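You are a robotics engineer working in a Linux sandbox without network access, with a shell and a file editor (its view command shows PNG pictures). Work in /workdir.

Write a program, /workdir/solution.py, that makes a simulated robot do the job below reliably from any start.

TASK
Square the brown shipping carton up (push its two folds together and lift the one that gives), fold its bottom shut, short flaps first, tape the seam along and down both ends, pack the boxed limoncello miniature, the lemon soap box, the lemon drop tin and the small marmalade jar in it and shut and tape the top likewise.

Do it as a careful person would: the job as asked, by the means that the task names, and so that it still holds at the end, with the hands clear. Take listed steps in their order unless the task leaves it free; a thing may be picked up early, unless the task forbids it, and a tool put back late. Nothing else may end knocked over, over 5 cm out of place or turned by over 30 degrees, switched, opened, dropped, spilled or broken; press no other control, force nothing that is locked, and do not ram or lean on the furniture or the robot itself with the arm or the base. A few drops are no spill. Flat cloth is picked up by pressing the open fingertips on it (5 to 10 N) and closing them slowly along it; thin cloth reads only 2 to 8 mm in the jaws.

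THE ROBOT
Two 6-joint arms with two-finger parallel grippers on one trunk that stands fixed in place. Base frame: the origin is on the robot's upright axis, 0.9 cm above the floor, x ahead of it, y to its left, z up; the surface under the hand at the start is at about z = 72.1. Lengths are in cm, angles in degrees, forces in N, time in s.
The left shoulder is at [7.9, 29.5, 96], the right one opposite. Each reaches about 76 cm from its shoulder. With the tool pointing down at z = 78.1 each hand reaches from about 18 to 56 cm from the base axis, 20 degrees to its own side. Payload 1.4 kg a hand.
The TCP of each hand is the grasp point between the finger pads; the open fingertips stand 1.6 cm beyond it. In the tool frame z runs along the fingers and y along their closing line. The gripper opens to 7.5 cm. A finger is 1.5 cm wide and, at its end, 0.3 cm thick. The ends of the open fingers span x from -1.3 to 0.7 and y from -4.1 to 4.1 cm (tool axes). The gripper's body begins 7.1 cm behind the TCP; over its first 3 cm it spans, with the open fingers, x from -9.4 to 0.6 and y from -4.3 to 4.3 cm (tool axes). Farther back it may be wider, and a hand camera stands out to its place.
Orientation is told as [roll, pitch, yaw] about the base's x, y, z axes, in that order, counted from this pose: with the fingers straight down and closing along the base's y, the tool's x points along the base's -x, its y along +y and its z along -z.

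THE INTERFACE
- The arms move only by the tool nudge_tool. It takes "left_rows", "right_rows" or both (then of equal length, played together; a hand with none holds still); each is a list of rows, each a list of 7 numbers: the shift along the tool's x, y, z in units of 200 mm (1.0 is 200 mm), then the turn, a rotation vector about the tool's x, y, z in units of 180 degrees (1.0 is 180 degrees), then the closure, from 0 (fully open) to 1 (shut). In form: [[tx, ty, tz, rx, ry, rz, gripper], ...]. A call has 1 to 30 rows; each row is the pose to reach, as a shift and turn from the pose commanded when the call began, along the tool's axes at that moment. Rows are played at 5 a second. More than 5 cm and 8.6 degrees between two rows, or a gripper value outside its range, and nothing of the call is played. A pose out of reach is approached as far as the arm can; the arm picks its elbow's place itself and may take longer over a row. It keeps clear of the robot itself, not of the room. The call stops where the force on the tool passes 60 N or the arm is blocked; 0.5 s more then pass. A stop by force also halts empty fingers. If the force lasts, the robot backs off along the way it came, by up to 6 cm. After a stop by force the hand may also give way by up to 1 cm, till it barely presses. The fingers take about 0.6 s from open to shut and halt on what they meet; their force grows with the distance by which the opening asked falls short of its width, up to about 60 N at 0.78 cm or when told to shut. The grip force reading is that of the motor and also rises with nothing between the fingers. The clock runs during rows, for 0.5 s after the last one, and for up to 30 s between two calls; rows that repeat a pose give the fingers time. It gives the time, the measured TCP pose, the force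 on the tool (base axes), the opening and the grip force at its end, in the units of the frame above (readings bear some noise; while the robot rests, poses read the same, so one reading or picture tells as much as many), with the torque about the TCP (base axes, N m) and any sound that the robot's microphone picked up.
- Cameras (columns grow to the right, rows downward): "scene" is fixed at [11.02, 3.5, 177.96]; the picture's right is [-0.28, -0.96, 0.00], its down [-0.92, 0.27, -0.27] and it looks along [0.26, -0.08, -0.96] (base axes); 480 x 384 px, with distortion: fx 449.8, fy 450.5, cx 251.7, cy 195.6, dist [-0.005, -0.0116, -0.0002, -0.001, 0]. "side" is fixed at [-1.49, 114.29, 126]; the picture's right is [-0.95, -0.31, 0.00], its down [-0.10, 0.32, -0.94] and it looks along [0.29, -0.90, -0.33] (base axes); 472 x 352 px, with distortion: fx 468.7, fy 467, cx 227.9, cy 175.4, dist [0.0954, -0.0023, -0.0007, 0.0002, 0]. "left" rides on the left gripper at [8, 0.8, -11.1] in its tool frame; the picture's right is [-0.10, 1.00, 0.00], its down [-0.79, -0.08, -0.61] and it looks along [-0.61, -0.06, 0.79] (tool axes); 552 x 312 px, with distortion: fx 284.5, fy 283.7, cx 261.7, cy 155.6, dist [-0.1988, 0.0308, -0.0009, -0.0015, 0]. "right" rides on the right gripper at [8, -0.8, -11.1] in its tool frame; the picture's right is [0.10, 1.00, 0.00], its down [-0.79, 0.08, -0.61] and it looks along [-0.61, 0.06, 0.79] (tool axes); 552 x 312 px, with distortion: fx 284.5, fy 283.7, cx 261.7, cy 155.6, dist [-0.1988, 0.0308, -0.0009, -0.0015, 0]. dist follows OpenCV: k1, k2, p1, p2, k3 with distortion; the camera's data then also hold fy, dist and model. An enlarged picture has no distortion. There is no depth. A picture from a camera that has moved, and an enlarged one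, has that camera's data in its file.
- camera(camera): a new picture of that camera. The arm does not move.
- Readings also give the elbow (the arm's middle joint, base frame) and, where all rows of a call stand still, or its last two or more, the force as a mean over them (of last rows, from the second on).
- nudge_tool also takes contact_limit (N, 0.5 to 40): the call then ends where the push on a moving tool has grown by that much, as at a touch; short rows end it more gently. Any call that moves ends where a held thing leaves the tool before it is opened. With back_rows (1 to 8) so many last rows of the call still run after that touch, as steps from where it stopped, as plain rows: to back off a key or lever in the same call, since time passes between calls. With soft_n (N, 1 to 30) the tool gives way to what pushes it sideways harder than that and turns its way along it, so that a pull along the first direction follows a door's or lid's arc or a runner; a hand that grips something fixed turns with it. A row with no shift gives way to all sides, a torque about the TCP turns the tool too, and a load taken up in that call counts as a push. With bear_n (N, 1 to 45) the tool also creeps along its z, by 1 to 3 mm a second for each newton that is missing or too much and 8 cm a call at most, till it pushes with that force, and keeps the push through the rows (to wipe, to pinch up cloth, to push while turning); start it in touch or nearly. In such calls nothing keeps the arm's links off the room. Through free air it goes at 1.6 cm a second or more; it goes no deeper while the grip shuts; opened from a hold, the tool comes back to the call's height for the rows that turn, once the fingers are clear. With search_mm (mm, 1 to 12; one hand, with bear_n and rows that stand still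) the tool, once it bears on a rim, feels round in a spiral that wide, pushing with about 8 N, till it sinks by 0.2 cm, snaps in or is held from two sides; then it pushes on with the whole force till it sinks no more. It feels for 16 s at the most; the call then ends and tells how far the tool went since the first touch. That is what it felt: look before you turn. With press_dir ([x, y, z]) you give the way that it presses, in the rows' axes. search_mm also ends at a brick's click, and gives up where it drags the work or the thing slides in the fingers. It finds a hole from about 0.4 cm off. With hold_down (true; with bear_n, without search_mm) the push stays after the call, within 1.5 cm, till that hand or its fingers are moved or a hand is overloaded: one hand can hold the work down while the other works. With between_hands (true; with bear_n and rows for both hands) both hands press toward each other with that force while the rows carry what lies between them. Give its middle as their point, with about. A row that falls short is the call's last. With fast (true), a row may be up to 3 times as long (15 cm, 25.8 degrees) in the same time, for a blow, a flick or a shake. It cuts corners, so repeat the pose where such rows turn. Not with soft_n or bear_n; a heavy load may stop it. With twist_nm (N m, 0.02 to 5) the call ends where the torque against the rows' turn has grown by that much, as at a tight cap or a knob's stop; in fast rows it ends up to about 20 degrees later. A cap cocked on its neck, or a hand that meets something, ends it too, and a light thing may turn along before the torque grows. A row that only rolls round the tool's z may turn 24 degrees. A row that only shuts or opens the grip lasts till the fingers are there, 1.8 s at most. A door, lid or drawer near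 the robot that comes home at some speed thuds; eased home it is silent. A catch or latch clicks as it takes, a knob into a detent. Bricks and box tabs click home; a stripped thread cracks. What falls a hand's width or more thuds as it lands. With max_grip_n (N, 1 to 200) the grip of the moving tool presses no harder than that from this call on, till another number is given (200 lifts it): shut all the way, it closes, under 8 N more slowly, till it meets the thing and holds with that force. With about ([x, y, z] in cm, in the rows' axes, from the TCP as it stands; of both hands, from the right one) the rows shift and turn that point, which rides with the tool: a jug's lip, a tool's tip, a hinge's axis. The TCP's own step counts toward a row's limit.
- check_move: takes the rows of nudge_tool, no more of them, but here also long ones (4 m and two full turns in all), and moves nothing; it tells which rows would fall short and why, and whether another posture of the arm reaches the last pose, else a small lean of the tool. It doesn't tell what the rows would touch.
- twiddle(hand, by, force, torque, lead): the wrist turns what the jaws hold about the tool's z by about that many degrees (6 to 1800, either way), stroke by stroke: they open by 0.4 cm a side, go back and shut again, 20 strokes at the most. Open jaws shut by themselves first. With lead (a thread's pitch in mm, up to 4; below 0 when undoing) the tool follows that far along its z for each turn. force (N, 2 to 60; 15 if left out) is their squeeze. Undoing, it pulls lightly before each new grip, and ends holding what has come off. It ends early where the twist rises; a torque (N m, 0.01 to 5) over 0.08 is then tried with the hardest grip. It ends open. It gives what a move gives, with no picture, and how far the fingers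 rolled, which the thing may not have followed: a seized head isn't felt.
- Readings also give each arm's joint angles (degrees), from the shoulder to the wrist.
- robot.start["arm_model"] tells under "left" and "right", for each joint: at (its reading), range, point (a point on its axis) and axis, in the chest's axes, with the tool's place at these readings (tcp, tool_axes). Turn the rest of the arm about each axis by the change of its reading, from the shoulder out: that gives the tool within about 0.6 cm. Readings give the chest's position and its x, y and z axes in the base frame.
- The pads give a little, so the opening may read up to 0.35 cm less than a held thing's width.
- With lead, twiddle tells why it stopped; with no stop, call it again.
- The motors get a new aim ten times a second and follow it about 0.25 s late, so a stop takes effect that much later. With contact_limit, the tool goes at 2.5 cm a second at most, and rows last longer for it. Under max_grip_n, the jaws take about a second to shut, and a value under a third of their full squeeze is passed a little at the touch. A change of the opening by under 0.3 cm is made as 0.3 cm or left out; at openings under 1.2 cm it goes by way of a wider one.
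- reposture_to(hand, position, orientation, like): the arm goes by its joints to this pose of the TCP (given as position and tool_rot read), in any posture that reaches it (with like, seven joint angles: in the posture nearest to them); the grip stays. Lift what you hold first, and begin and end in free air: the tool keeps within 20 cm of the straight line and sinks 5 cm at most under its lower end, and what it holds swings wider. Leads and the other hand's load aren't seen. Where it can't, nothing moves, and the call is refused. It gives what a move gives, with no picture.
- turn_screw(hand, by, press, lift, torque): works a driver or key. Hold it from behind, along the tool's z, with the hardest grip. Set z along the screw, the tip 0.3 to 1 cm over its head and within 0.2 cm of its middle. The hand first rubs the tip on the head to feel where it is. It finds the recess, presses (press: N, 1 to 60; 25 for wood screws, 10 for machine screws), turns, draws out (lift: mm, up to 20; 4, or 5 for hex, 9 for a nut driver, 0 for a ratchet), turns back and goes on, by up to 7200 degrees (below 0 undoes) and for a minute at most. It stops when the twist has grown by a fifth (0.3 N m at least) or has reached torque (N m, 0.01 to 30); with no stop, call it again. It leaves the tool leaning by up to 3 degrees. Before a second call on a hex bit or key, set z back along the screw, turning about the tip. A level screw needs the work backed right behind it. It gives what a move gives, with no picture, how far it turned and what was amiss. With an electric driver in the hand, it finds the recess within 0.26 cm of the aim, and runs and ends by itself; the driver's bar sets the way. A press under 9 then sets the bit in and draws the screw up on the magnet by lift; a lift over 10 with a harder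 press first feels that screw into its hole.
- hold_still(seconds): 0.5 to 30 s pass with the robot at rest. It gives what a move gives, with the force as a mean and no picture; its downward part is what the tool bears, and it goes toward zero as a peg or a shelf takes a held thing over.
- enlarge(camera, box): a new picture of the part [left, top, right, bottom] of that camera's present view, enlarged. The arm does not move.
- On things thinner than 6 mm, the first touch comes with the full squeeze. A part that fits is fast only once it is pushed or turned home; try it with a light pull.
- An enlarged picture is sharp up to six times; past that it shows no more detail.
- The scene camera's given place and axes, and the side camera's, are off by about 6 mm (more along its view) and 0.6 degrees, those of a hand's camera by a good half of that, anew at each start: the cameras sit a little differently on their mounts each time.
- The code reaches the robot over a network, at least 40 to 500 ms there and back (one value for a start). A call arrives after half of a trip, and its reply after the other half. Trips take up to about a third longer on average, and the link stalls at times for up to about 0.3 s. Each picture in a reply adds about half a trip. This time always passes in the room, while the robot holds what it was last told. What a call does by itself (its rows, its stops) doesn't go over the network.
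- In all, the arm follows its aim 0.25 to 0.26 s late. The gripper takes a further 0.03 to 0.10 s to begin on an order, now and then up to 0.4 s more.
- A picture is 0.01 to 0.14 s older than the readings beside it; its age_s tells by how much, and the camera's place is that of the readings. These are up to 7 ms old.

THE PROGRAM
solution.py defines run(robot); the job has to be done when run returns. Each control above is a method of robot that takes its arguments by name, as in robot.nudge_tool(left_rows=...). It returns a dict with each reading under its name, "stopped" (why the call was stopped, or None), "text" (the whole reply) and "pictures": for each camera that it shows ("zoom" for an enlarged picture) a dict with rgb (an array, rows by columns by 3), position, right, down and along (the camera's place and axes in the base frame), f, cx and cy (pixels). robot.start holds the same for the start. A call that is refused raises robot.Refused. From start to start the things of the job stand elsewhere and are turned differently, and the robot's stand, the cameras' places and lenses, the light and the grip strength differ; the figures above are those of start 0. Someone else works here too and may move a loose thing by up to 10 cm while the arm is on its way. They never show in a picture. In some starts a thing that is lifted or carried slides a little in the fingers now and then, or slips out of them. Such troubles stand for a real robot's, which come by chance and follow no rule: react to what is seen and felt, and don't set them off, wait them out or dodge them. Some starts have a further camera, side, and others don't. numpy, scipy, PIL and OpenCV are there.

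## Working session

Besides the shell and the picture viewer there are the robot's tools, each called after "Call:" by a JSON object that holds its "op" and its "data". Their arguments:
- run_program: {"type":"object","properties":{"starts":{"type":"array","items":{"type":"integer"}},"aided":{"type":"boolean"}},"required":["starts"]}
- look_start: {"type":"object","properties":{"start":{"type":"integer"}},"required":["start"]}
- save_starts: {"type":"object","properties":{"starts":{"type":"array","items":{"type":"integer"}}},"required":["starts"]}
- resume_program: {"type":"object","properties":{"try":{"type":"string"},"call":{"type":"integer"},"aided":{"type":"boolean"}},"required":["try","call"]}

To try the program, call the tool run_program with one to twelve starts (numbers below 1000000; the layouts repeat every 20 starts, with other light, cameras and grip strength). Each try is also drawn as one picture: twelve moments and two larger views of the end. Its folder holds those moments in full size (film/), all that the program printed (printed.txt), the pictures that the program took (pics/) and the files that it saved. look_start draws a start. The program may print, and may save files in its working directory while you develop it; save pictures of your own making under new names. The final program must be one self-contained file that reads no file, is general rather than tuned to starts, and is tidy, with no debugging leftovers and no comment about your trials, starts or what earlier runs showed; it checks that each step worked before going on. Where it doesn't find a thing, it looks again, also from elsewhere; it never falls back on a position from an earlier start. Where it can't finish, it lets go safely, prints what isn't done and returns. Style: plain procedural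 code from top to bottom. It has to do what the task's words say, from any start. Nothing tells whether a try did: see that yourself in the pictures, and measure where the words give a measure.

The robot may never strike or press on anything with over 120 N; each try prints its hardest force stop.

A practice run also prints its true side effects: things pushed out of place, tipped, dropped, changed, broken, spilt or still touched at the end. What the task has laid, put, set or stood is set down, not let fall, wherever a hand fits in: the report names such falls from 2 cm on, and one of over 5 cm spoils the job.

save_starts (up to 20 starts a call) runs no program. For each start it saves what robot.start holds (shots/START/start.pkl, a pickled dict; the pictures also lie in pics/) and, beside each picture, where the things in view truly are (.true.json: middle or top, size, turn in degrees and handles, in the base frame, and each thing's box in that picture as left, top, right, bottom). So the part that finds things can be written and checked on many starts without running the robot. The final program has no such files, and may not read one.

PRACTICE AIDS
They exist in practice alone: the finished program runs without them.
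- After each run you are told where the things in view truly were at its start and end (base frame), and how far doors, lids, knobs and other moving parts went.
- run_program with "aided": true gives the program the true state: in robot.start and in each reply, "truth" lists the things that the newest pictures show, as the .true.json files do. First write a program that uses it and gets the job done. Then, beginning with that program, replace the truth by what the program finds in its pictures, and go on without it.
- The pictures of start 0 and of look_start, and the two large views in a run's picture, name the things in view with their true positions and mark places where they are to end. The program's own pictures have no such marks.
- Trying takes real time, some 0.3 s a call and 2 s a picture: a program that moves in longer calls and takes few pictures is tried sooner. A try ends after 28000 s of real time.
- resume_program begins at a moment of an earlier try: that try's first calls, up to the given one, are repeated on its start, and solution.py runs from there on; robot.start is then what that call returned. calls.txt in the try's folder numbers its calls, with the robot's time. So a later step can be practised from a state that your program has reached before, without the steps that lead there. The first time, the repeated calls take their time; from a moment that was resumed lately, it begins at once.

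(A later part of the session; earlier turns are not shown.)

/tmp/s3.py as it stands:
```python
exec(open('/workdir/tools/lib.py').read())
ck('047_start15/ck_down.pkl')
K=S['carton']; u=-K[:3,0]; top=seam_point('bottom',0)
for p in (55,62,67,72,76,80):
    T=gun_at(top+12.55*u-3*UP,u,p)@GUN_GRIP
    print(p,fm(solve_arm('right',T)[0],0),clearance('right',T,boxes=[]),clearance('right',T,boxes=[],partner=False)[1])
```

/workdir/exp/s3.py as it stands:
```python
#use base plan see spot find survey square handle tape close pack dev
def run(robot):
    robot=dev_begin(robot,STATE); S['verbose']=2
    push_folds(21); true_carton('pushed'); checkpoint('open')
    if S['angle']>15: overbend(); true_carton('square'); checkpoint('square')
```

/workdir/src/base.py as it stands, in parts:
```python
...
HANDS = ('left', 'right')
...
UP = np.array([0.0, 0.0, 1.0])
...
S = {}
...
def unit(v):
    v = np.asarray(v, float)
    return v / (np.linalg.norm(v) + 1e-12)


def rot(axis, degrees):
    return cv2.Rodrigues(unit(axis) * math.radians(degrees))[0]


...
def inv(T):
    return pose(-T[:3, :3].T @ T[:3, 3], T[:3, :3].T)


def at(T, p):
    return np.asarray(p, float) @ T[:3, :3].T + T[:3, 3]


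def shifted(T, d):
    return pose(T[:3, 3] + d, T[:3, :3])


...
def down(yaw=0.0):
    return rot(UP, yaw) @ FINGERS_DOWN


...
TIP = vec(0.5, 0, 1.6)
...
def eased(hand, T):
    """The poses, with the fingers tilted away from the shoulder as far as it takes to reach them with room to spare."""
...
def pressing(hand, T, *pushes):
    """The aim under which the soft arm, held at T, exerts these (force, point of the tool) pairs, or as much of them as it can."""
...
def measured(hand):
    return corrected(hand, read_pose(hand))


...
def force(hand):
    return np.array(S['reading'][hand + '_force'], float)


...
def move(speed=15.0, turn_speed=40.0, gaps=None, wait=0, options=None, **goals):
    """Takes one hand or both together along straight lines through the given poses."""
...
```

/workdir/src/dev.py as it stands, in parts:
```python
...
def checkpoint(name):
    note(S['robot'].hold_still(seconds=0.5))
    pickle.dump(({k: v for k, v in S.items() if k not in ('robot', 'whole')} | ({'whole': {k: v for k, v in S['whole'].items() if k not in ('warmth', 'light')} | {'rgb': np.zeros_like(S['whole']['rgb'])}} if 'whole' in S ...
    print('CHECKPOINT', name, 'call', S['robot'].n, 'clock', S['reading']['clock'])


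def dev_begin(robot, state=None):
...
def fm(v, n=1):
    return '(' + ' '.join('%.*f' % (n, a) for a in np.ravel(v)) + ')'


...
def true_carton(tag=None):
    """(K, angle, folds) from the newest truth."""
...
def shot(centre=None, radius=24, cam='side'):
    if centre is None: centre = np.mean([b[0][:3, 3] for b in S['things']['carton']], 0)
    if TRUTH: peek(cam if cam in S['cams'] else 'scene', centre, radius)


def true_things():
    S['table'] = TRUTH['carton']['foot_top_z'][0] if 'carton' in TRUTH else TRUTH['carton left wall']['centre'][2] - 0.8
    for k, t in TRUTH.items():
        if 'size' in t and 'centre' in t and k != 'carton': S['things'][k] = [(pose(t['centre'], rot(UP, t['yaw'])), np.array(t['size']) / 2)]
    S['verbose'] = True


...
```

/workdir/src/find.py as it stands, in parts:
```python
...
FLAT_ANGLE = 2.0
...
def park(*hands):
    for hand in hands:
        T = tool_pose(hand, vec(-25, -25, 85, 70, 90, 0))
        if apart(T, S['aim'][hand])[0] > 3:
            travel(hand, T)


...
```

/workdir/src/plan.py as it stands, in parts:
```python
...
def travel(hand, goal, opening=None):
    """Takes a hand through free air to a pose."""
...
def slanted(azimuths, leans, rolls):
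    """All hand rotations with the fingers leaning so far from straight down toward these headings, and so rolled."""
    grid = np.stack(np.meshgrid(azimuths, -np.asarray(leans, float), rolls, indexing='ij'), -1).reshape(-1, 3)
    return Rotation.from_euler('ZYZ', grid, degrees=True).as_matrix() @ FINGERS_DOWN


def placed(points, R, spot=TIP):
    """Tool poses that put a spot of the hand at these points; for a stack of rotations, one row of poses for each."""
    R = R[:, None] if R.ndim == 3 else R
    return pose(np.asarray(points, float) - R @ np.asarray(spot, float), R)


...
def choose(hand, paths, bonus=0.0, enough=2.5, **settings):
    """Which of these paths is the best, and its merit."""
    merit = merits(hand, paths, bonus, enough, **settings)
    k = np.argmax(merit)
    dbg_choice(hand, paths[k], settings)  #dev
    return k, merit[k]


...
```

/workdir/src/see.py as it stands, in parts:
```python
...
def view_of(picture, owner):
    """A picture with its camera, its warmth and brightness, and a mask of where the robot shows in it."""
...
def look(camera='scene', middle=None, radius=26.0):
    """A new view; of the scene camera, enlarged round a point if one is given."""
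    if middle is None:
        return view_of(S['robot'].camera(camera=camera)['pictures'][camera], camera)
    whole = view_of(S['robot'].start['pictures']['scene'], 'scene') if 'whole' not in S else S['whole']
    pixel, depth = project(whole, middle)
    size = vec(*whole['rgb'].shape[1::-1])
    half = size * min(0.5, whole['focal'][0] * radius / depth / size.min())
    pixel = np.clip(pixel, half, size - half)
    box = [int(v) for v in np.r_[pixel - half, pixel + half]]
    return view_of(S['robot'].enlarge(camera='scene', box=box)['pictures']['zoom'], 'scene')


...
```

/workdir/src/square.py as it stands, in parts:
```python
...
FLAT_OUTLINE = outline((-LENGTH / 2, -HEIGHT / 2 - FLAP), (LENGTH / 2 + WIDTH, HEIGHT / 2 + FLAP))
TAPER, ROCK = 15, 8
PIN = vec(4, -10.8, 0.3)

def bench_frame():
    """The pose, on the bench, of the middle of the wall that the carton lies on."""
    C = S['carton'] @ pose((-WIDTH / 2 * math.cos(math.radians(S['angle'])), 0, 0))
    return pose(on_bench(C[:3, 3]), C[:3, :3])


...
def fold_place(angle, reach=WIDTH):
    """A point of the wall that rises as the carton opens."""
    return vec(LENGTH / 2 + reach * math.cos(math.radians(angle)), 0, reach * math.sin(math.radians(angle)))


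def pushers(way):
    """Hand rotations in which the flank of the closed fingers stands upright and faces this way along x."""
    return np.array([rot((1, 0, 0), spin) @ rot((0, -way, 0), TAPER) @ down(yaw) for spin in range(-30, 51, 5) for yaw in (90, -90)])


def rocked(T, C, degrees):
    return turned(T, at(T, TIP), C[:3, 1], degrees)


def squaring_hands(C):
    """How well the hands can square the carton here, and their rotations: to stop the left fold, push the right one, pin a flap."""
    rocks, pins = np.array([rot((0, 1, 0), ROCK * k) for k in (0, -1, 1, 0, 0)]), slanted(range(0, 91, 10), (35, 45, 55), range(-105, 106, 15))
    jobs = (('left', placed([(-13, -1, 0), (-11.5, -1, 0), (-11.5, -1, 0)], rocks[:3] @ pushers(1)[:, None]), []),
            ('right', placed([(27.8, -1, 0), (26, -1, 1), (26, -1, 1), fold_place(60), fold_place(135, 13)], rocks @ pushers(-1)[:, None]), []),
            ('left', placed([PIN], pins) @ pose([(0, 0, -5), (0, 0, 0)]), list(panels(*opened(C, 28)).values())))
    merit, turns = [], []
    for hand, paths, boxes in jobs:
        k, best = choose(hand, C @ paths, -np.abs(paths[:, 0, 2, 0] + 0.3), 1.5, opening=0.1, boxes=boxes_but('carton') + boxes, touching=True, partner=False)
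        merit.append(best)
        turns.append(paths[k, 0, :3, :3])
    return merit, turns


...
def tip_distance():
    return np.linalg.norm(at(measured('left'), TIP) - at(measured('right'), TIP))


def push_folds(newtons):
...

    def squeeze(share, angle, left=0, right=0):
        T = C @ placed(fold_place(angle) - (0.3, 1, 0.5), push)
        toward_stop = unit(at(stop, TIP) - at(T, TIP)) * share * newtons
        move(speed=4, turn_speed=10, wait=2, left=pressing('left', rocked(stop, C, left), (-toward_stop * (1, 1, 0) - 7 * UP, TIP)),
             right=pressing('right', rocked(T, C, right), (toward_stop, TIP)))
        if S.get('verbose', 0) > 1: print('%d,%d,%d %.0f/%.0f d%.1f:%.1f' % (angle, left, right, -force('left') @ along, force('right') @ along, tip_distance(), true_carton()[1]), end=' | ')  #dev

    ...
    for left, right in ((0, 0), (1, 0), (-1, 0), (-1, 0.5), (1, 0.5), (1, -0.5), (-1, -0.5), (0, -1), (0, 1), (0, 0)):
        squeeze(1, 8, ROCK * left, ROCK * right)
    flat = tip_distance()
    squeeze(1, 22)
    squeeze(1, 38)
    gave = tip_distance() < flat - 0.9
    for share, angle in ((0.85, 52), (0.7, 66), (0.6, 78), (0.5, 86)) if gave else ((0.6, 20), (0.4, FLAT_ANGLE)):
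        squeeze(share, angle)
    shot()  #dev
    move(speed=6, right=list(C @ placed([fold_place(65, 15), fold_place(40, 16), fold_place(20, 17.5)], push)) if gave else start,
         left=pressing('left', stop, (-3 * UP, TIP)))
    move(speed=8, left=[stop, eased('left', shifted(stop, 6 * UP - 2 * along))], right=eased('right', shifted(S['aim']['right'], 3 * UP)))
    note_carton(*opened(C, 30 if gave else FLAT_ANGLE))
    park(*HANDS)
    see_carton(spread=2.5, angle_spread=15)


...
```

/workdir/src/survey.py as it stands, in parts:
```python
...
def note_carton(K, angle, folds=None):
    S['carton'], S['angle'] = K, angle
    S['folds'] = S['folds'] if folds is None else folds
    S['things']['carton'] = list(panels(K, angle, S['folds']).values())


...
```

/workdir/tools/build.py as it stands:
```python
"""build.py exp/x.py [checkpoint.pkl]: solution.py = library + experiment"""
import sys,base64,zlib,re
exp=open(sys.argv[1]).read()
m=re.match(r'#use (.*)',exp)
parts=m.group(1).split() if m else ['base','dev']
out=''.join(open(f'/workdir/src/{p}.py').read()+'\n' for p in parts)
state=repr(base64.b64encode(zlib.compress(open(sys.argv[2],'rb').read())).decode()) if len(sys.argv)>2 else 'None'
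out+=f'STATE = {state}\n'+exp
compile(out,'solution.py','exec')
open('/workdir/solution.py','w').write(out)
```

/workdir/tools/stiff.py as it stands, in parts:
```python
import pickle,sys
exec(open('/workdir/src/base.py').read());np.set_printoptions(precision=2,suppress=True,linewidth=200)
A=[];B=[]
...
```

Call:
{"op": "resume_program", "data": {"try": "070_start9", "call": 95, "aided": true}}

```text
start 9: the program ran to its end; ended at 374 s after 78 calls; force stops 0; side effects: none; picture: runs/074_start9/film.png
truly, at the start (base frame, cm): boxed limoncello miniature middle [40.3, 16.9, 74.7], turned -107.0 degrees; brown shipping carton inside top [27.4, -15.9, 79.9], turned -11.0 degrees; lemon soap box middle [31.9, 20.0, 74.3], turned -107.0 degrees; lemon drop tin middle [52.3, 17.7, 74.4], turned -110.0 degrees; small marmalade jar middle [48.9, 8.5, 75.0], turned -110.0 degrees; terracotta tile middle [38.5, 60.7, 72.5], turned -95.0 degrees; brown shipping carton left wall middle [24.9, -10.9, 72.9], turned to 2.0 degrees (shut 90.0, open 0.0); brown shipping carton left top flap middle [26.5, -2.6, 72.9], turned to 0.0 degrees (shut 90.0, open 0.0); brown shipping carton left bottom flap middle [23.2, -19.2, 72.9], turned to 0.0 degrees (shut 90.0, open 0.0); brown shipping carton front top flap middle [30.0, -2.9, 72.2], turned to 0.0 degrees (shut 90.0, open 0.0); brown shipping carton front bottom flap middle [26.6, -20.3, 72.2], turned to 0.0 degrees (shut 90.0, open 0.0); brown shipping carton back wall middle [43.0, -14.5, 73.1], turned to 178.0 degrees (shut 90.0, open 0.0); brown shipping carton back top flap middle [44.7, -5.8, 73.1], turned to 0.0 degrees (shut 90.0, open 0.0); folded blue t-shirt middle [57.8, 58.2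, 77.2], turned -95.0 degrees; brown shipping carton back bottom flap middle [41.3, -23.2, 73.1], turned to 0.0 degrees (shut 90.0, open 0.0); folded blue t-shirt middle [57.9, 57.7, 75.1], turned -93.0 degrees
truly, at the end (base frame, cm): brown shipping carton middle [44.7, -12.4, 72.2], turned -111.0 degrees; boxed limoncello miniature middle [40.3, 16.9, 74.7], turned -107.0 degrees; brown shipping carton inside top [40.5, -10.8, 79.9], turned -111.0 degrees; lemon soap box middle [31.9, 20.0, 74.3], turned -107.0 degrees; lemon drop tin middle [52.3, 17.7, 74.4], turned -110.0 degrees; small marmalade jar middle [48.9, 8.5, 75.0], turned -110.0 degrees; brown shipping carton left wall middle [45.9, -9.1, 72.9], turned to 2.0 degrees (shut 90.0, open 0.0); blue tape gun middle [34.3, -49.9, 74.9], turned 20.0 degrees; brown shipping carton left bottom flap middle [38.0, -6.1, 72.8], turned to 0.3 degrees (shut 90.0, open 0.0); brown shipping carton left top flap middle [53.9, -12.1, 72.9], turned to -0.1 degrees (shut 90.0, open 0.0); brown shipping carton right bottom flap middle [30.2, -26.7, 72.5], turned to -0.1 degrees (shut 90.0, open 0.0); brown shipping carton back wall middle [39.4, -26.4, 73.1], turned to 178.0 degrees (shut 90.0, open 0.0); brown shipping carton front bottom flap middle [36.4, -9.2, 72.2], turned to 0.0 degrees (shut 90.0, open 0.0); brown shipping carton front top flap middle [53.0, -15.5, 72.2], turned to 0.5 degrees (shut 90.0, open 0.0); brown shipping carton back bottom flap middle [31.1, -23.3, 73.1], turned to 0.5 degrees (shut 90.0, open 0.0); brown shipping carton back top flap middle [47.7, -29.5, 73.1], turned to 0.5 degrees (shut 90.0, open 0.0)
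truly, parts that move: brown shipping carton left wall turns from 90 (shut) to 0 (open) degrees: 2 at the start, 2 to 2.1 on the way, 2 at the end; brown shipping carton left top flap turns from 90 (shut) to 0 (open) degrees: 0 at the start, -0.1 to 0.3 on the way, -0.1 at the end; brown shipping carton left bottom flap turns from 90 (shut) to 0 (open) degrees: 0 at the start, 0 to 0.4 on the way, 0.3 at the end; brown shipping carton front top flap turns from 90 (shut) to 0 (open) degrees: 0 at the start, 0 to 0.5 on the way, 0.5 at the end; brown shipping carton front bottom flap turns from 90 (shut) to 0 (open) degrees: 0 at the start, 0 to 0 on the way, 0 at the end; brown shipping carton back wall turns from 90 (shut) to 0 (open) degrees: 178 at the start, 177.9 to 178 on the way, 178 at the end; brown shipping carton back top flap turns from 90 (shut) to 0 (open) degrees: 0 at the start, 0 to 0.5 on the way, 0.5 at the end; brown shipping carton back bottom flap turns from 90 (shut) to 0 (open) degrees: 0 at the start, 0 to 0.5 on the way, 0.5 at the end
left side 2.5 (-0.00 -1.00 0.00) (-0.34 0.00 -0.94)
right side 2.2 (-0.00 -1.00 0.00) (-0.42 0.00 -0.91)
14 right -3 ['2.0', '2.0', '2.0', '2.0', '2.0'] (13 12) z 1.1
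14 right 2 ['2.0', '2.0', '2.0', '2.0', '2.0'] (14 12) z 1.3
14 right 6 ['2.0', '2.0', '2.0', '2.0', '2.0'] (14 12) z 1.4
14 right 10 ['2.1', '2.1', '2.1', '2.1', '2.1'] (14 11) z 1.5
17 right -3 ['2.1', '2.1', '2.1', '2.1', '2.1'] (16 16) z 1.5
17 right 2 ['2.1', '2.1', '2.1', '2.1', '2.1'] (16 14) z 1.5
17 right 6 ['2.1', '2.1', '2.1', '2.1', '2.1'] (15 14) z 1.5
17 right 10 ['2.1', '2.1', '2.1', '2.1', '2.1'] (16 14) z 1.7
left side 2.4 (-0.00 -1.00 0.00) (-0.34 0.00 -0.94)
right smooth 1.8 (-0.71 -0.71 0.00) (-0.45 0.45 -0.77)
14 right -8 ['2.0', '2.0', '2.0'] (13 13) z 1.2
14 right -4 ['2.0', '2.0', '2.0'] (14 13) z 1.4
14 right 0 ['2.0', '2.0', '2.0'] (13 12) z 1.3
14 right 4 ['2.0', '2.0', '2.0'] (13 11) z 1.3
17 right -8 ['2.0', '2.0', '2.0'] (17 18) z 1.7
17 right -4 ['2.0', '2.0', '2.0'] (16 15) z 1.6
17 right 0 ['2.0', '2.0', '2.0'] (16 15) z 1.6
17 right 4 ['2.1', '2.1', '2.1'] (14 14) z 1.5
```

```bash
cd /workdir; cat > exp/q3.py <<'EOF'
#use base plan see spot find survey square handle tape close pack dev
def run(robot):
    robot=dev_begin(robot); S['verbose']=1; park(*HANDS); look(); true_things()
    K,a,_=true_carton(); note_carton(K,a); C=bench_frame(); along=C[:3,0]; Rs={}
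    for hand,way,p in (('left',1,(-11.8,-1,0)),('right',-1,(27,-1,0.3))):
        R=np.array([rot((1,0,0),spin) @ down(yaw) for spin in range(-20,56,5) for yaw in (90,-90)])
        i,m=choose(hand, C @ placed([p], R), -2*np.abs(R[:,2,0]+0.3), 3, opening=0.1, boxes=[], touching=True, partner=False); Rs[hand]=R[i]
    stop, start = C @ placed((-11.7, -1, -0.3), Rs['left']), C @ placed((28.5, -1, -0.3), Rs['right'])
    travel('left', eased('left', shifted(stop, 4 * UP - 2.5 * along)), 0.1)
    move(speed=5, left=[shifted(stop, UP - 2.5 * along), pressing('left',shifted(stop, -2.5 * along),(-4*UP,TIP)), pressing('left', stop, (-4 * UP, TIP))])
    travel('right', eased('right', shifted(start, 4 * UP)), 0.1)
    move(speed=3, wait=2, right=pressing('right',start,(-6*UP,TIP))); z=at(inv(C)@measured('right'),TIP)[2]
    move(speed=3, right=C@placed([(28.5,-1,z)],Rs['right'])[0]); move(speed=3, wait=2,right=C@placed((22,-1,z),Rs['right']))
    L,Rr=[at(inv(C)@measured(h),TIP) for h in HANDS]; print(fm(L),fm(Rr),z); stop=C@placed(L,Rs['left'])
    def sq(F,z,l,r):
        move(speed=5,turn_speed=10,wait=2,left=pressing('left',rocked(stop,C,-l),(F*along-7*UP,TIP)),right=pressing('right',rocked(C@placed(Rr+(-0.7,0,z),Rs['right']),C,r),(-F*along,TIP)))
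        return true_carton()[1]
    sq(8,0,15,6)
    for F in (11,13,15,17,19,21,23):
        for l,r in ((15,6),(11,10),(19,10),(19,2),(11,2),(15,6)):
            a=sq(F,1.3,l,r)
            if a>3: break
        print(F,l,r,fm((-force('left')@along,force('right')@along),0),'%.1f'%a,end=' | ')
        if a>3: break
    if a>3:
        for F in (F,F-3,F-6,F-9,F-12): print('z3',F,'%.1f'%sq(F,4,15,6),fm((-force('left')@along,force('right')@along),0),end=' | ')
EOF
python tools/build.py exp/q3.py
```

```text
(no output)
```

Call:
{"op": "run_program", "data": {"starts": [15,35,55,75,95], "aided": true}}

```text
start 15: the program ran to its end; ended at 100 s after 44 calls; force stops 0; side effects: order carton right is still touched; order carton left is still touched; picture: runs/075_start15/film.png
truly, at the start (base frame, cm): brown shipping carton middle [49.6, -11.7, 72.2], turned -96.0 degrees; boxed limoncello miniature middle [62.2, 21.3, 74.7], turned 172.0 degrees; brown shipping carton inside top [45.1, -11.2, 79.9], turned -96.0 degrees; lemon soap box middle [63.9, 29.9, 74.3], turned 172.0 degrees; lemon drop tin middle [64.5, 9.8, 74.2], turned 169.0 degrees; small marmalade jar middle [55.7, 11.5, 74.8], turned 169.0 degrees; brown shipping carton front bottom flap middle [40.7, -10.8, 72.2], turned to 0.0 degrees (shut 90.0, open 0.0); brown shipping carton back bottom flap middle [39.2, -25.7, 73.1], turned to 0.0 degrees (shut 90.0, open 0.0); brown shipping carton left bottom flap middle [41.5, -7.3, 72.8], turned to 0.0 degrees (shut 90.0, open 0.0); brown shipping carton back wall middle [48.0, -26.6, 73.1], turned to 178.0 degrees (shut 90.0, open 0.0); brown shipping carton left wall middle [49.9, -8.2, 72.8], turned to 2.0 degrees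 (shut 90.0, open 0.0); terracotta tile middle [45.8, 64.3, 72.5], turned -88.0 degrees; brown shipping carton front top flap middle [58.4, -12.6, 72.2], turned to 0.0 degrees (shut 90.0, open 0.0); brown shipping carton left top flap middle [58.4, -9.1, 72.8], turned to 0.0 degrees (shut 90.0, open 0.0); brown shipping carton back top flap middle [56.9, -27.5, 73.1], turned to 0.0 degrees (shut 90.0, open 0.0); folded blue t-shirt middle [65.2, 64.1, 77.2], turned -87.0 degrees
truly, at the end (base frame, cm): brown shipping carton middle [50.3, -7.2, 72.2], turned -96.0 degrees; boxed limoncello miniature middle [62.2, 21.3, 74.7], turned 172.0 degrees; brown shipping carton inside top [45.9, -6.8, 79.9], turned -96.0 degrees; lemon soap box middle [63.9, 29.9, 74.3], turned 172.0 degrees; lemon drop tin middle [64.5, 9.8, 74.2], turned 169.0 degrees; small marmalade jar middle [55.7, 11.5, 74.8], turned 169.0 degrees; brown shipping carton left wall middle [50.8, -3.3, 75.1], turned to 19.5 degrees (shut 90.0, open 0.0); brown shipping carton right wall middle [48.4, -25.3, 74.7], turned to 19.5 degrees (shut 90.0, open 0.0); brown shipping carton left bottom flap middle [42.3, -2.4, 75.2], turned to 0.0 degrees (shut 90.0, open 0.0); brown shipping carton right bottom flap middle [40.0, -24.4, 74.8], turned to -0.0 degrees (shut 90.0, open 0.0); brown shipping carton back wall middle [48.9, -21.3, 77.6], turned to 160.5 degrees (shut 90.0, open 0.0); brown shipping carton left top flap middle [59.2, -4.1, 75.1], turned to -0.1 degrees (shut 90.0, open 0.0); brown shipping carton front bottom flap middle [41.5, -6.3, 72.3], turned to 0.0 degrees (shut 90.0, open 0.0); brown shipping carton back bottom flap middle [40.0, -20.3, 77.7], turned to 0.0 degrees (shut 90.0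, open 0.0); brown shipping carton back top flap middle [57.7, -22.2, 77.6], turned to 0.0 degrees (shut 90.0, open 0.0); brown shipping carton front top flap middle [59.2, -8.2, 72.2], turned to 0.5 degrees (shut 90.0, open 0.0)
truly, parts that move: brown shipping carton front bottom flap turns from 90 (shut) to 0 (open) degrees: 0 at the start, 0 to 0 on the way, 0 at the end; brown shipping carton back bottom flap turns from 90 (shut) to 0 (open) degrees: 0 at the start, 0 to 0 on the way, 0 at the end; brown shipping carton left bottom flap turns from 90 (shut) to 0 (open) degrees: 0 at the start, 0 to 0 on the way, 0 at the end; brown shipping carton back wall turns from 90 (shut) to 0 (open) degrees: 178 at the start, 159.2 to 178 on the way, 160.5 at the end; brown shipping carton left wall turns from 90 (shut) to 0 (open) degrees: 2 at the start, 2 to 20.8 on the way, 19.5 at the end; brown shipping carton front top flap turns from 90 (shut) to 0 (open) degrees: 0 at the start, 0 to 0.5 on the way, 0.5 at the end; brown shipping carton left top flap turns from 90 (shut) to 0 (open) degrees: 0 at the start, -0.1 to 0 on the way, -0.1 at the end; brown shipping carton back top flap turns from 90 (shut) to 0 (open) degrees: 0 at the start, 0 to 0 on the way, 0 at the end
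(-14.0 -1.7 -0.5) (22.8 -0.9 -0.9) -0.8889051799155692
11 15 6 (10 9) 2.0 | 13 15 6 (12 10) 2.0 | 15 15 6 (13 12) 2.0 | 17 15 6 (16 13) 2.1 | 19 11 2 (19 18) 7.4 | z3 19 20.5 (18 14) | z3 16 20.8 (15 12) | z3 13 20.7 (12 9) | z3 10 20.2 (9 7) | z3 7 19.5 (7 4) |

start 35: the program ran to its end; ended at 93 s after 44 calls; force stops 0; side effects: order carton right is still touched; order carton left is still touched; picture: runs/075_start35/film.png
truly, at the start (base frame, cm): brown shipping carton middle [49.6, -11.7, 72.2], turned -96.0 degrees; boxed limoncello miniature middle [62.2, 21.3, 74.7], turned 172.0 degrees; brown shipping carton inside top [45.1, -11.2, 79.9], turned -96.0 degrees; lemon soap box middle [63.9, 29.9, 74.3], turned 172.0 degrees; lemon drop tin middle [64.5, 9.8, 74.2], turned 169.0 degrees; small marmalade jar middle [55.7, 11.5, 74.8], turned 169.0 degrees; brown shipping carton front bottom flap middle [40.7, -10.8, 72.2], turned to 0.0 degrees (shut 90.0, open 0.0); brown shipping carton left bottom flap middle [41.5, -7.3, 72.8], turned to 0.0 degrees (shut 90.0, open 0.0); brown shipping carton back bottom flap middle [39.2, -25.7, 73.1], turned to 0.0 degrees (shut 90.0, open 0.0); brown shipping carton left wall middle [49.9, -8.2, 72.8], turned to 2.0 degrees (shut 90.0, open 0.0); brown shipping carton back wall middle [48.0, -26.6, 73.1], turned to 178.0 degrees (shut 90.0, open 0.0); terracotta tile middle [45.8, 64.3, 72.5], turned -88.0 degrees; brown shipping carton left top flap middle [58.4, -9.1, 72.8], turned to 0.0 degrees (shut 90.0, open 0.0); brown shipping carton front top flap middle [58.4, -12.6, 72.2], turned to 0.0 degrees (shut 90.0, open 0.0); brown shipping carton back top flap middle [56.9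, -27.5, 73.1], turned to 0.0 degrees (shut 90.0, open 0.0)
truly, at the end (base frame, cm): brown shipping carton middle [50.4, -7.2, 72.2], turned -95.0 degrees; boxed limoncello miniature middle [62.2, 21.3, 74.7], turned 172.0 degrees; brown shipping carton inside top [45.9, -6.8, 79.9], turned -95.0 degrees; lemon soap box middle [63.9, 29.9, 74.3], turned 172.0 degrees; lemon drop tin middle [64.5, 9.8, 74.2], turned 169.0 degrees; small marmalade jar middle [55.7, 11.5, 74.8], turned 169.0 degrees; brown shipping carton left wall middle [50.7, -3.2, 75.1], turned to 19.0 degrees (shut 90.0, open 0.0); brown shipping carton right wall middle [48.9, -25.3, 74.6], turned to 19.0 degrees (shut 90.0, open 0.0); brown shipping carton left bottom flap middle [42.2, -2.5, 75.1], turned to 0.0 degrees (shut 90.0, open 0.0); brown shipping carton right bottom flap middle [40.5, -24.6, 74.7], turned to -0.0 degrees (shut 90.0, open 0.0); brown shipping carton back wall middle [49.3, -21.3, 77.5], turned to 161.0 degrees (shut 90.0, open 0.0); brown shipping carton left top flap middle [59.2, -3.9, 75.1], turned to -0.2 degrees (shut 90.0, open 0.0); brown shipping carton back bottom flap middle [40.4, -20.6, 77.5], turned to 0.0 degrees (shut 90.0, open 0.0); brown shipping carton front bottom flap middle [41.5, -6.5, 72.3], turned to 0.0 degrees (shut 90.0, open 0.0); brown shipping carton back top flap middle [58.1, -22.0, 77.4], turned to 0.0 degrees (shut 90.0, open 0.0); brown shipping carton front top flap middle [59.2, -7.9, 72.2], turned to 0.7 degrees (shut 90.0, open 0.0)
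truly, parts that move: brown shipping carton front bottom flap turns from 90 (shut) to 0 (open) degrees: 0 at the start, 0 to 0 on the way, 0 at the end; brown shipping carton left bottom flap turns from 90 (shut) to 0 (open) degrees: 0 at the start, 0 to 0 on the way, 0 at the end; brown shipping carton back bottom flap turns from 90 (shut) to 0 (open) degrees: 0 at the start, 0 to 0 on the way, 0 at the end; brown shipping carton left wall turns from 90 (shut) to 0 (open) degrees: 2 at the start, 2 to 20.1 on the way, 19 at the end; brown shipping carton back wall turns from 90 (shut) to 0 (open) degrees: 178 at the start, 159.9 to 178 on the way, 161 at the end; brown shipping carton left top flap turns from 90 (shut) to 0 (open) degrees: 0 at the start, -0.2 to 0 on the way, -0.2 at the end; brown shipping carton front top flap turns from 90 (shut) to 0 (open) degrees: 0 at the start, 0 to 0.7 on the way, 0.7 at the end; brown shipping carton back top flap turns from 90 (shut) to 0 (open) degrees: 0 at the start, 0 to 0 on the way, 0 at the end
(-14.1 -1.7 -0.5) (22.6 -1.0 -0.9) -0.8759940867386862
11 15 6 (9 10) 2.0 | 13 15 6 (13 11) 2.0 | 15 15 6 (13 13) 2.0 | 17 15 6 (14 15) 2.0 | 19 11 2 (16 19) 7.4 | z3 19 19.6 (20 15) | z3 16 20.1 (15 13) | z3 13 20.1 (13 9) | z3 10 20.0 (9 6) | z3 7 19.0 (7 5) |

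start 55: the program ran to its end; ended at 93 s after 50 calls; force stops 0; side effects: order carton right is still touched; order carton left is still touched; picture: runs/075_start55/film.png
truly, at the start (base frame, cm): brown shipping carton middle [49.6, -11.7, 72.2], turned -96.0 degrees; boxed limoncello miniature middle [62.2, 21.3, 74.7], turned 172.0 degrees; brown shipping carton inside top [45.1, -11.2, 79.9], turned -96.0 degrees; lemon soap box middle [63.9, 29.9, 74.3], turned 172.0 degrees; lemon drop tin middle [64.5, 9.8, 74.2], turned 169.0 degrees; small marmalade jar middle [55.7, 11.5, 74.8], turned 169.0 degrees; brown shipping carton front bottom flap middle [40.7, -10.8, 72.2], turned to 0.0 degrees (shut 90.0, open 0.0); brown shipping carton left bottom flap middle [41.5, -7.3, 72.8], turned to 0.0 degrees (shut 90.0, open 0.0); brown shipping carton back bottom flap middle [39.2, -25.7, 73.1], turned to 0.0 degrees (shut 90.0, open 0.0); brown shipping carton left wall middle [49.9, -8.2, 72.8], turned to 2.0 degrees (shut 90.0, open 0.0); brown shipping carton back wall middle [48.0, -26.6, 73.1], turned to 178.0 degrees (shut 90.0, open 0.0); terracotta tile middle [45.8, 64.3, 72.5], turned -88.0 degrees; brown shipping carton left top flap middle [58.4, -9.1, 72.8], turned to 0.0 degrees (shut 90.0, open 0.0); brown shipping carton front top flap middle [58.4, -12.6, 72.2], turned to 0.0 degrees (shut 90.0, open 0.0); brown shipping carton back top flap middle [56.9, -27.5, 73.1], turned to 0.0 degrees (shut 90.0, open 0.0)
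truly, at the end (base frame, cm): brown shipping carton middle [50.5, -7.4, 72.2], turned -95.0 degrees; boxed limoncello miniature middle [62.2, 21.3, 74.7], turned 172.0 degrees; brown shipping carton inside top [46.0, -7.1, 79.9], turned -95.0 degrees; lemon soap box middle [63.9, 29.9, 74.3], turned 172.0 degrees; lemon drop tin middle [64.5, 9.8, 74.2], turned 169.0 degrees; small marmalade jar middle [55.7, 11.5, 74.8], turned 169.0 degrees; brown shipping carton left wall middle [50.8, -3.4, 75.3], turned to 20.8 degrees (shut 90.0, open 0.0); brown shipping carton right wall middle [48.9, -25.5, 74.8], turned to 20.8 degrees (shut 90.0, open 0.0); brown shipping carton left bottom flap middle [42.3, -2.7, 75.3], turned to 0.0 degrees (shut 90.0, open 0.0); brown shipping carton right bottom flap middle [40.5, -24.7, 74.8], turned to 0.2 degrees (shut 90.0, open 0.0); brown shipping carton back wall middle [49.3, -21.4, 77.9], turned to 159.2 degrees (shut 90.0, open 0.0); brown shipping carton left top flap middle [59.3, -4.1, 75.3], turned to 0.0 degrees (shut 90.0, open 0.0); brown shipping carton front bottom flap middle [41.6, -6.7, 72.3], turned to 0.5 degrees (shut 90.0, open 0.0); brown shipping carton back bottom flap middle [40.4, -20.6, 77.9], turned to 0.0 degrees (shut 90.0, open 0.0); brown shipping carton back top flap middle [58.1, -22.2, 77.9], turned to 0.0 degrees (shut 90.0, open 0.0); brown shipping carton front top flap middle [59.3, -8.2, 72.2], turned to 0.0 degrees (shut 90.0, open 0.0)
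truly, parts that move: brown shipping carton front bottom flap turns from 90 (shut) to 0 (open) degrees: 0 at the start, 0 to 0.5 on the way, 0.5 at the end; brown shipping carton left bottom flap turns from 90 (shut) to 0 (open) degrees: 0 at the start, 0 to 0 on the way, 0 at the end; brown shipping carton back bottom flap turns from 90 (shut) to 0 (open) degrees: 0 at the start, 0 to 0 on the way, 0 at the end; brown shipping carton left wall turns from 90 (shut) to 0 (open) degrees: 2 at the start, 2 to 21.7 on the way, 20.8 at the end; brown shipping carton back wall turns from 90 (shut) to 0 (open) degrees: 178 at the start, 158.3 to 178 on the way, 159.2 at the end; brown shipping carton left top flap turns from 90 (shut) to 0 (open) degrees: 0 at the start, 0 to 0 on the way, 0 at the end; brown shipping carton front top flap turns from 90 (shut) to 0 (open) degrees: 0 at the start, 0 to 0 on the way, 0 at the end; brown shipping carton back top flap turns from 90 (shut) to 0 (open) degrees: 0 at the start, 0 to 0 on the way, 0 at the end
(-13.9 -1.6 -0.5) (22.7 -0.9 -0.9) -0.8635765160197126
11 15 6 (10 9) 2.0 | 13 15 6 (13 11) 2.0 | 15 15 6 (13 13) 2.0 | 17 15 6 (15 16) 2.0 | 19 15 6 (16 18) 2.0 | 21 11 2 (21 21) 8.6 | z3 21 21.4 (19 16) | z3 18 21.5 (15 14) | z3 15 21.7 (14 10) | z3 12 21.6 (11 10) | z3 9 20.8 (8 7) |

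start 75: the program ran to its end; ended at 92 s after 44 calls; force stops 0; side effects: order carton right is still touched; order carton left is still touched; picture: runs/075_start75/film.png
truly, at the start (base frame, cm): brown shipping carton middle [49.6, -11.7, 72.2], turned -96.0 degrees; boxed limoncello miniature middle [62.2, 21.3, 74.7], turned 172.0 degrees; brown shipping carton inside top [45.1, -11.2, 79.9], turned -96.0 degrees; lemon soap box middle [63.9, 29.9, 74.3], turned 172.0 degrees; lemon drop tin middle [64.5, 9.8, 74.2], turned 169.0 degrees; small marmalade jar middle [55.7, 11.5, 74.8], turned 169.0 degrees; brown shipping carton left bottom flap middle [41.5, -7.3, 72.8], turned to 0.0 degrees (shut 90.0, open 0.0); brown shipping carton front bottom flap middle [40.7, -10.8, 72.2], turned to 0.0 degrees (shut 90.0, open 0.0); brown shipping carton back bottom flap middle [39.2, -25.7, 73.1], turned to 0.0 degrees (shut 90.0, open 0.0); brown shipping carton left wall middle [49.9, -8.2, 72.8], turned to 2.0 degrees (shut 90.0, open 0.0); brown shipping carton right bottom flap middle [39.2, -29.2, 72.4], turned to -0.0 degrees (shut 90.0, open 0.0); order board middle [61.8, 19.3, 72.4], turned 169.0 degrees; brown shipping carton back wall middle [48.0, -26.6, 73.1], turned to 178.0 degrees (shut 90.0, open 0.0); brown shipping carton left top flap middle [58.4, -9.1, 72.8], turned to 0.0 degrees (shut 90.0, open 0.0); brown shipping carton front top flap middle [58.4, -12.6, 72.2], turned to 0.0 degrees (shut 90.0, open 0.0); brown shipping carton back top flap middle [56.9, -27.5, 73.1], turned to 0.0 degrees (shut 90.0, open 0.0)
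truly, at the end (base frame, cm): brown shipping carton middle [50.3, -7.3, 72.2], turned -96.0 degrees; boxed limoncello miniature middle [62.2, 21.3, 74.7], turned 172.0 degrees; brown shipping carton inside top [46.0, -6.8, 80.0], turned -96.0 degrees; lemon soap box middle [63.9, 29.9, 74.3], turned 172.0 degrees; lemon drop tin middle [64.5, 9.8, 74.2], turned 169.0 degrees; small marmalade jar middle [55.7, 11.5, 74.8], turned 169.0 degrees; brown shipping carton left wall middle [50.8, -3.4, 75.0], turned to 18.7 degrees (shut 90.0, open 0.0); brown shipping carton right wall middle [48.4, -25.4, 74.6], turned to 18.7 degrees (shut 90.0, open 0.0); brown shipping carton left bottom flap middle [42.4, -2.4, 75.1], turned to 0.0 degrees (shut 90.0, open 0.0); brown shipping carton right bottom flap middle [39.9, -24.4, 74.7], turned to -0.0 degrees (shut 90.0, open 0.0); brown shipping carton back wall middle [48.8, -21.4, 77.4], turned to 161.3 degrees (shut 90.0, open 0.0); brown shipping carton left top flap middle [59.2, -4.3, 74.9], turned to -0.1 degrees (shut 90.0, open 0.0); brown shipping carton front bottom flap middle [41.5, -6.3, 72.3], turned to 0.0 degrees (shut 90.0, open 0.0); brown shipping carton back bottom flap middle [40.0, -20.5, 77.5], turned to 0.0 degrees (shut 90.0, open 0.0); brown shipping carton back top flap middle [57.7, -22.4, 77.3], turned to 0.0 degrees (shut 90.0, open 0.0); brown shipping carton front top flap middle [59.2, -8.3, 72.2], turned to 0.5 degrees (shut 90.0, open 0.0)
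truly, parts that move: brown shipping carton left bottom flap turns from 90 (shut) to 0 (open) degrees: 0 at the start, 0 to 0 on the way, 0 at the end; brown shipping carton front bottom flap turns from 90 (shut) to 0 (open) degrees: 0 at the start, 0 to 0 on the way, 0 at the end; brown shipping carton back bottom flap turns from 90 (shut) to 0 (open) degrees: 0 at the start, 0 to 0 on the way, 0 at the end; brown shipping carton left wall turns from 90 (shut) to 0 (open) degrees: 2 at the start, 2 to 20.4 on the way, 18.7 at the end; brown shipping carton right bottom flap turns from 90 (shut) to 0 (open) degrees: -0 at the start, -0 to -0 on the way, -0 at the end; brown shipping carton back wall turns from 90 (shut) to 0 (open) degrees: 178 at the start, 159.6 to 178 on the way, 161.3 at the end; brown shipping carton left top flap turns from 90 (shut) to 0 (open) degrees: 0 at the start, -0.1 to 0 on the way, -0.1 at the end; brown shipping carton front top flap turns from 90 (shut) to 0 (open) degrees: 0 at the start, 0 to 0.5 on the way, 0.5 at the end
(-14.0 -1.7 -0.5) (23.0 -0.9 -0.9) -0.8582337001958047
11 15 6 (10 8) 2.0 | 13 15 6 (12 11) 2.0 | 15 15 6 (14 12) 2.0 | 17 15 6 (15 14) 2.0 | 19 11 2 (20 18) 7.7 | z3 19 20.1 (18 15) | z3 16 20.4 (13 12) | z3 13 20.4 (12 9) | z3 10 20.4 (8 6) | z3 7 18.7 (6 4) |

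start 95: the program ran to its end; ended at 93 s after 50 calls; force stops 0; side effects: order carton right is still touched; order carton left is still touched; picture: runs/075_start95/film.png
truly, at the start (base frame, cm): brown shipping carton middle [49.6, -11.7, 72.2], turned -96.0 degrees; boxed limoncello miniature middle [62.2, 21.3, 74.7], turned 172.0 degrees; brown shipping carton inside top [45.1, -11.2, 79.9], turned -96.0 degrees; lemon soap box middle [63.9, 29.9, 74.3], turned 172.0 degrees; lemon drop tin middle [64.5, 9.8, 74.2], turned 169.0 degrees; small marmalade jar middle [55.7, 11.5, 74.8], turned 169.0 degrees; brown shipping carton front bottom flap middle [40.7, -10.8, 72.2], turned to 0.0 degrees (shut 90.0, open 0.0); brown shipping carton back bottom flap middle [39.2, -25.7, 73.1], turned to 0.0 degrees (shut 90.0, open 0.0); brown shipping carton left bottom flap middle [41.5, -7.3, 72.8], turned to 0.0 degrees (shut 90.0, open 0.0); brown shipping carton left wall middle [49.9, -8.2, 72.8], turned to 2.0 degrees (shut 90.0, open 0.0); brown shipping carton back wall middle [48.0, -26.6, 73.1], turned to 178.0 degrees (shut 90.0, open 0.0); terracotta tile middle [45.8, 64.3, 72.5], turned -88.0 degrees; brown shipping carton left top flap middle [58.4, -9.1, 72.8], turned to 0.0 degrees (shut 90.0, open 0.0); brown shipping carton front top flap middle [58.4, -12.6, 72.2], turned to 0.0 degrees (shut 90.0, open 0.0); brown shipping carton back top flap middle [56.9, -27.5, 73.1], turned to 0.0 degrees (shut 90.0, open 0.0)
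truly, at the end (base frame, cm): brown shipping carton middle [50.5, -7.2, 72.2], turned -96.0 degrees; boxed limoncello miniature middle [62.2, 21.3, 74.7], turned 172.0 degrees; brown shipping carton inside top [46.1, -6.8, 79.9], turned -96.0 degrees; lemon soap box middle [63.9, 29.9, 74.3], turned 172.0 degrees; lemon drop tin middle [64.5, 9.8, 74.2], turned 169.0 degrees; small marmalade jar middle [57.9, 9.4, 74.9], turned 168.0 degrees; brown shipping carton left wall middle [51.0, -3.2, 75.2], turned to 19.9 degrees (shut 90.0, open 0.0); brown shipping carton right wall middle [48.6, -25.2, 74.7], turned to 19.9 degrees (shut 90.0, open 0.0); brown shipping carton left bottom flap middle [42.5, -2.3, 75.2], turned to 0.0 degrees (shut 90.0, open 0.0); brown shipping carton back wall middle [49.1, -21.2, 77.7], turned to 160.1 degrees (shut 90.0, open 0.0); brown shipping carton right bottom flap middle [40.2, -24.3, 74.7], turned to -0.0 degrees (shut 90.0, open 0.0); brown shipping carton left top flap middle [59.4, -4.1, 75.2], turned to -0.0 degrees (shut 90.0, open 0.0); brown shipping carton front bottom flap middle [41.7, -6.3, 72.2], turned to 0.0 degrees (shut 90.0, open 0.0); brown shipping carton back bottom flap middle [40.2, -20.3, 77.7], turned to 0.0 degrees (shut 90.0, open 0.0); brown shipping carton back top flap middle [57.9, -22.2, 77.7], turned to 0.0 degrees (shut 90.0, open 0.0); brown shipping carton front top flap middle [59.4, -8.1, 72.2], turned to 0.4 degrees (shut 90.0, open 0.0)
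truly, parts that move: brown shipping carton front bottom flap turns from 90 (shut) to 0 (open) degrees: 0 at the start, 0 to 0 on the way, 0 at the end; brown shipping carton back bottom flap turns from 90 (shut) to 0 (open) degrees: 0 at the start, 0 to 0 on the way, 0 at the end; brown shipping carton left bottom flap turns from 90 (shut) to 0 (open) degrees: 0 at the start, 0 to 0 on the way, 0 at the end; brown shipping carton left wall turns from 90 (shut) to 0 (open) degrees: 2 at the start, 2 to 20.6 on the way, 19.9 at the end; brown shipping carton back wall turns from 90 (shut) to 0 (open) degrees: 178 at the start, 159.4 to 178 on the way, 160.1 at the end; brown shipping carton left top flap turns from 90 (shut) to 0 (open) degrees: 0 at the start, 0 to 0 on the way, -0 at the end; brown shipping carton front top flap turns from 90 (shut) to 0 (open) degrees: 0 at the start, 0 to 0.4 on the way, 0.4 at the end; brown shipping carton back top flap turns from 90 (shut) to 0 (open) degrees: 0 at the start, 0 to 0 on the way, 0 at the end
(-14.1 -1.7 -0.5) (23.1 -0.9 -0.8) -0.878000478488485
11 15 6 (10 8) 2.0 | 13 15 6 (12 9) 2.0 | 15 15 6 (14 11) 2.0 | 17 15 6 (15 14) 2.1 | 19 15 6 (17 15) 2.1 | 21 11 2 (23 19) 8.3 | z3 21 20.3 (18 16) | z3 18 20.6 (17 12) | z3 15 20.6 (13 10) | z3 12 20.5 (13 7) | z3 9 19.9 (9 5) |
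```

```bash
cd /workdir; python - <<'EOF'
s=open('src/square.py').read()
s=s.replace("TAPER, ROCK = 15, 8\n","")
a=s.index('def pushers(way):'); b=s.index('def rocked(')
s=s[:a]+'''def pushers(lean):
    """Hand rotations in which the flank of the closed fingers faces a fold, with their tips leaning so far along x."""
    return np.array([rot((1, 0, 0), spin) @ rot((0, -1, 0), lean) @ down(yaw) for spin in range(-30, 51, 5) for yaw in (90, -90)])


'''+s[b:]
a=s.index('    rocks, pins ='); b=s.index("            ('left', placed([PIN]")
s=s[:a]+'''    pins = slanted(range(0, 91, 10), (35, 45, 55), range(-105, 106, 15))
    jobs = (('left', placed([(-13.2, -1, 0), (-11, -1, 0)], pushers(15)), []),
            ('right', placed([(27.8, -1, 0), fold_place(60), fold_place(135, 13)], pushers(-4)), []),
'''+s[b:]
a=s.index('    def squeeze(share'); b=s.index("    shot()  #dev\n    move(speed=6, right=list(C @ placed([fold_place(65")
s=s[:a]+'''    def squeeze(angle, strength=12, left=0, right=0):
        T = C @ placed(fold_place(angle) - (1.2, 1, 0.5), push)
        thrust = unit(at(stop, TIP) - at(T, TIP)) * strength
        move(speed=4, turn_speed=10, wait=2, left=pressing('left', rocked(stop, C, left), (-thrust * (1, 1, 0) - 7 * UP, TIP)),
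             right=pressing('right', rocked(T, C, right), (thrust, TIP)))
        if S.get('verbose', 0) > 1: print('%d,%d,%d %.0f/%.0f d%.1f:%.1f' % (angle, left, right, -force('left') @ along, force('right') @ along, tip_distance(), true_carton()[1]), end=' | ')  #dev
        return tip_distance()

    flat = squeeze(FLAT_ANGLE)
    for left, right in ((0, 0), (-6, 0), (6, 0), (-6, -3), (6, -3), (-6, 3), (6, 3), (0, 0)):
        squeeze(7, newtons, left, right)
    squeeze(20, 15)
    gave = squeeze(38) < flat - 1
    for angle in (54, 68, 82) if gave else (20, FLAT_ANGLE):
        squeeze(angle, 10)
'''+s[b:]
open('src/square.py','w').write(s)
s=open('src/base.py').read()
s=s.replace("8), 24","8), 25")
open('src/base.py','w').write(s)
s=open('src/see.py').read()
s=s.replace("    whole = view_of(S['robot'].start['pictures']['scene'], 'scene') if 'whole' not in S else S['whole']\n","    whole = S['whole'] = S.get('whole') or look()\n")
open('src/see.py','w').write(s)
s=open('src/dev.py').read()
s=s.replace(" | ({'whole': {k: v for k, v in S['whole'].items() if k not in ('warmth', 'light')} | {'rgb': np.zeros_like(S['whole']['rgb'])}} if 'whole' in S else {})","")
open('src/dev.py','w').write(s)
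EOF
sed -i 's/push_folds(21)/push_folds(22)/' exp/s3.py; python tools/build.py exp/s3.py runs/070_start9/ck_placed.pkl
```

```text
(no output)
```

Call:
{"op": "resume_program", "data": {"try": "070_start9", "call": 95, "aided": true}}

```text
start 9: the program ran to its end; ended at 400 s after 56 calls; force stops 0; side effects: none; picture: runs/076_start9/film.png
truly, at the start (base frame, cm): boxed limoncello miniature middle [40.3, 16.9, 74.7], turned -107.0 degrees; brown shipping carton inside top [27.4, -15.9, 79.9], turned -11.0 degrees; lemon soap box middle [31.9, 20.0, 74.3], turned -107.0 degrees; lemon drop tin middle [52.3, 17.7, 74.4], turned -110.0 degrees; small marmalade jar middle [48.9, 8.5, 75.0], turned -110.0 degrees; terracotta tile middle [38.5, 60.7, 72.5], turned -95.0 degrees; brown shipping carton left wall middle [24.9, -10.9, 72.9], turned to 2.0 degrees (shut 90.0, open 0.0); brown shipping carton left top flap middle [26.5, -2.6, 72.9], turned to 0.0 degrees (shut 90.0, open 0.0); brown shipping carton left bottom flap middle [23.2, -19.2, 72.9], turned to 0.0 degrees (shut 90.0, open 0.0); brown shipping carton front top flap middle [30.0, -2.9, 72.2], turned to 0.0 degrees (shut 90.0, open 0.0); brown shipping carton front bottom flap middle [26.6, -20.3, 72.2], turned to 0.0 degrees (shut 90.0, open 0.0); brown shipping carton back wall middle [43.0, -14.5, 73.1], turned to 178.0 degrees (shut 90.0, open 0.0); brown shipping carton back top flap middle [44.7, -5.8, 73.1], turned to 0.0 degrees (shut 90.0, open 0.0); folded blue t-shirt middle [57.8, 58.2, 77.2], turned -95.0 degrees; brown shipping carton back bottom flap middle [41.3, -23.2, 73.1], turned to 0.0 degrees (shut 90.0, open 0.0); folded blue t-shirt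 middle [57.9, 57.7, 75.1], turned -93.0 degrees
truly, at the end (base frame, cm): brown shipping carton middle [45.3, -11.7, 72.2], turned -107.0 degrees; boxed limoncello miniature middle [40.3, 16.9, 74.7], turned -107.0 degrees; brown shipping carton inside top [41.0, -10.4, 79.9], turned -107.0 degrees; lemon soap box middle [31.9, 20.0, 74.3], turned -107.0 degrees; lemon drop tin middle [52.3, 17.7, 74.4], turned -110.0 degrees; small marmalade jar middle [48.9, 8.5, 75.0], turned -110.0 degrees; brown shipping carton back bottom flap middle [36.1, -11.5, 87.4], turned to 0.5 degrees (shut 90.0, open 0.0); brown shipping carton right bottom flap middle [33.6, -21.1, 79.8], turned to -0.1 degrees (shut 90.0, open 0.0); brown shipping carton back wall middle [44.6, -14.1, 87.4], turned to 99.4 degrees (shut 90.0, open 0.0)
truly, parts that move: brown shipping carton left wall turns from 90 (shut) to 0 (open) degrees: 2 at the start, 2 to 129 on the way, 80.6 at the end; brown shipping carton left top flap turns from 90 (shut) to 0 (open) degrees: 0 at the start, 0 to 0.3 on the way, 0.3 at the end; brown shipping carton left bottom flap turns from 90 (shut) to 0 (open) degrees: 0 at the start, 0 to 0.4 on the way, 0.4 at the end; brown shipping carton front top flap turns from 90 (shut) to 0 (open) degrees: 0 at the start, 0 to 0.2 on the way, 0.2 at the end; brown shipping carton front bottom flap turns from 90 (shut) to 0 (open) degrees: 0 at the start, 0 to 0.3 on the way, -0 at the end; brown shipping carton back wall turns from 90 (shut) to 0 (open) degrees: 178 at the start, 51 to 178 on the way, 99.4 at the end; brown shipping carton back top flap turns from 90 (shut) to 0 (open) degrees: 0 at the start, 0 to 0.5 on the way, 0.5 at the end; brown shipping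 carton back bottom flap turns from 90 (shut) to 0 (open) degrees: 0 at the start, 0 to 0.5 on the way, 0.5 at the end
2,0,0 14/10 d36.4:2.0 | 7,0,0 22/20 d35.6:6.0 | 7,-6,0 22/20 d35.6:6.0 | 7,6,0 24/22 d35.6:6.0 | 7,-6,-3 21/20 d35.6:6.2 | 7,6,-3 23/22 d35.6:6.1 | 7,-6,3 22/19 d35.6:6.5 | 7,6,3 24/20 d35.5:6.4 | 7,0,0 20/21 d35.6:6.1 | 20,0,0 15/13 d35.8:18.4 | 38,0,0 12/11 d34.8:37.1 | 54,0,0 11/9 d32.8:55.9 | 68,0,0 9/4 d28.7:77.5 | 82,0,0 12/10 d28.2:81.8 |    seen (43.3 -17.3 75.5) az -106 (30.1) share 0.90 wide 0.0
[120] pushed carton (43.4 -17.9 76.2) e az -107 z 0.00 fz -0.00 nz 1.00 ang 29.9  
CHECKPOINT open call 121 clock 306.8
   [125] the left forearm leant on something, up to 9 N
[126] pushed carton (46.3 -8.4 79.0) e az -107 z -0.00 fz -0.00 nz 1.00 ang 117.9  
   [127] the left forearm leant on something, up to 8 N
   seen (44.0 -14.7 78.2) az -106 (59.6) share 0.89 wide 0.0
   [131] the left forearm leant on something, up to 30 N
[132] pushed carton (46.6 -7.5 78.5) e az -107 z -0.00 fz 0.00 nz 1.00 ang 125.4  
   [133] the left forearm leant on something, up to 29 N
   seen (44.5 -13.3 78.9) az -106 (72.3) share 0.82 wide 0.5
   [137] the left forearm leant on something, up to 30 N
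[138] pushed carton (46.7 -7.2 78.2) e az -107 z -0.00 fz 0.00 nz 1.00 ang 129.0  
   [139] the left forearm leant on something, up to 29 N
   seen (44.7 -12.5 79.1) az -106 (78.6) share 0.79 wide 0.0
   [143] the left forearm leant on something, up to 31 N | hardest press of base, trunk or arm so far: 31 N
[144] pushed carton (46.7 -7.2 78.2) e az -107 z -0.00 fz -0.00 nz 1.00 ang 129.0  
   [145] the left forearm leant on something, up to 30 N | hardest press of base, trunk or arm so far: 31 N
   [146] hardest press of base, trunk or arm so far: 31 N
   seen (44.8 -12.2 79.2) az -106 (81.1) share 0.80 wide 0.0
   [148] hardest press of base, trunk or arm so far: 31 N
   [149] hardest press of base, trunk or arm so far: 31 N
   seen (44.8 -12.2 79.2) az -106 (81.0) share 0.81 wide 0.0
[150] square carton (44.9 -12.9 79.8) e az -107 z -0.00 fz -0.00 nz 1.00 ang 80.6  
   [151] hardest press of base, trunk or arm so far: 31 N
CHECKPOINT square call 151 clock 400.3
```

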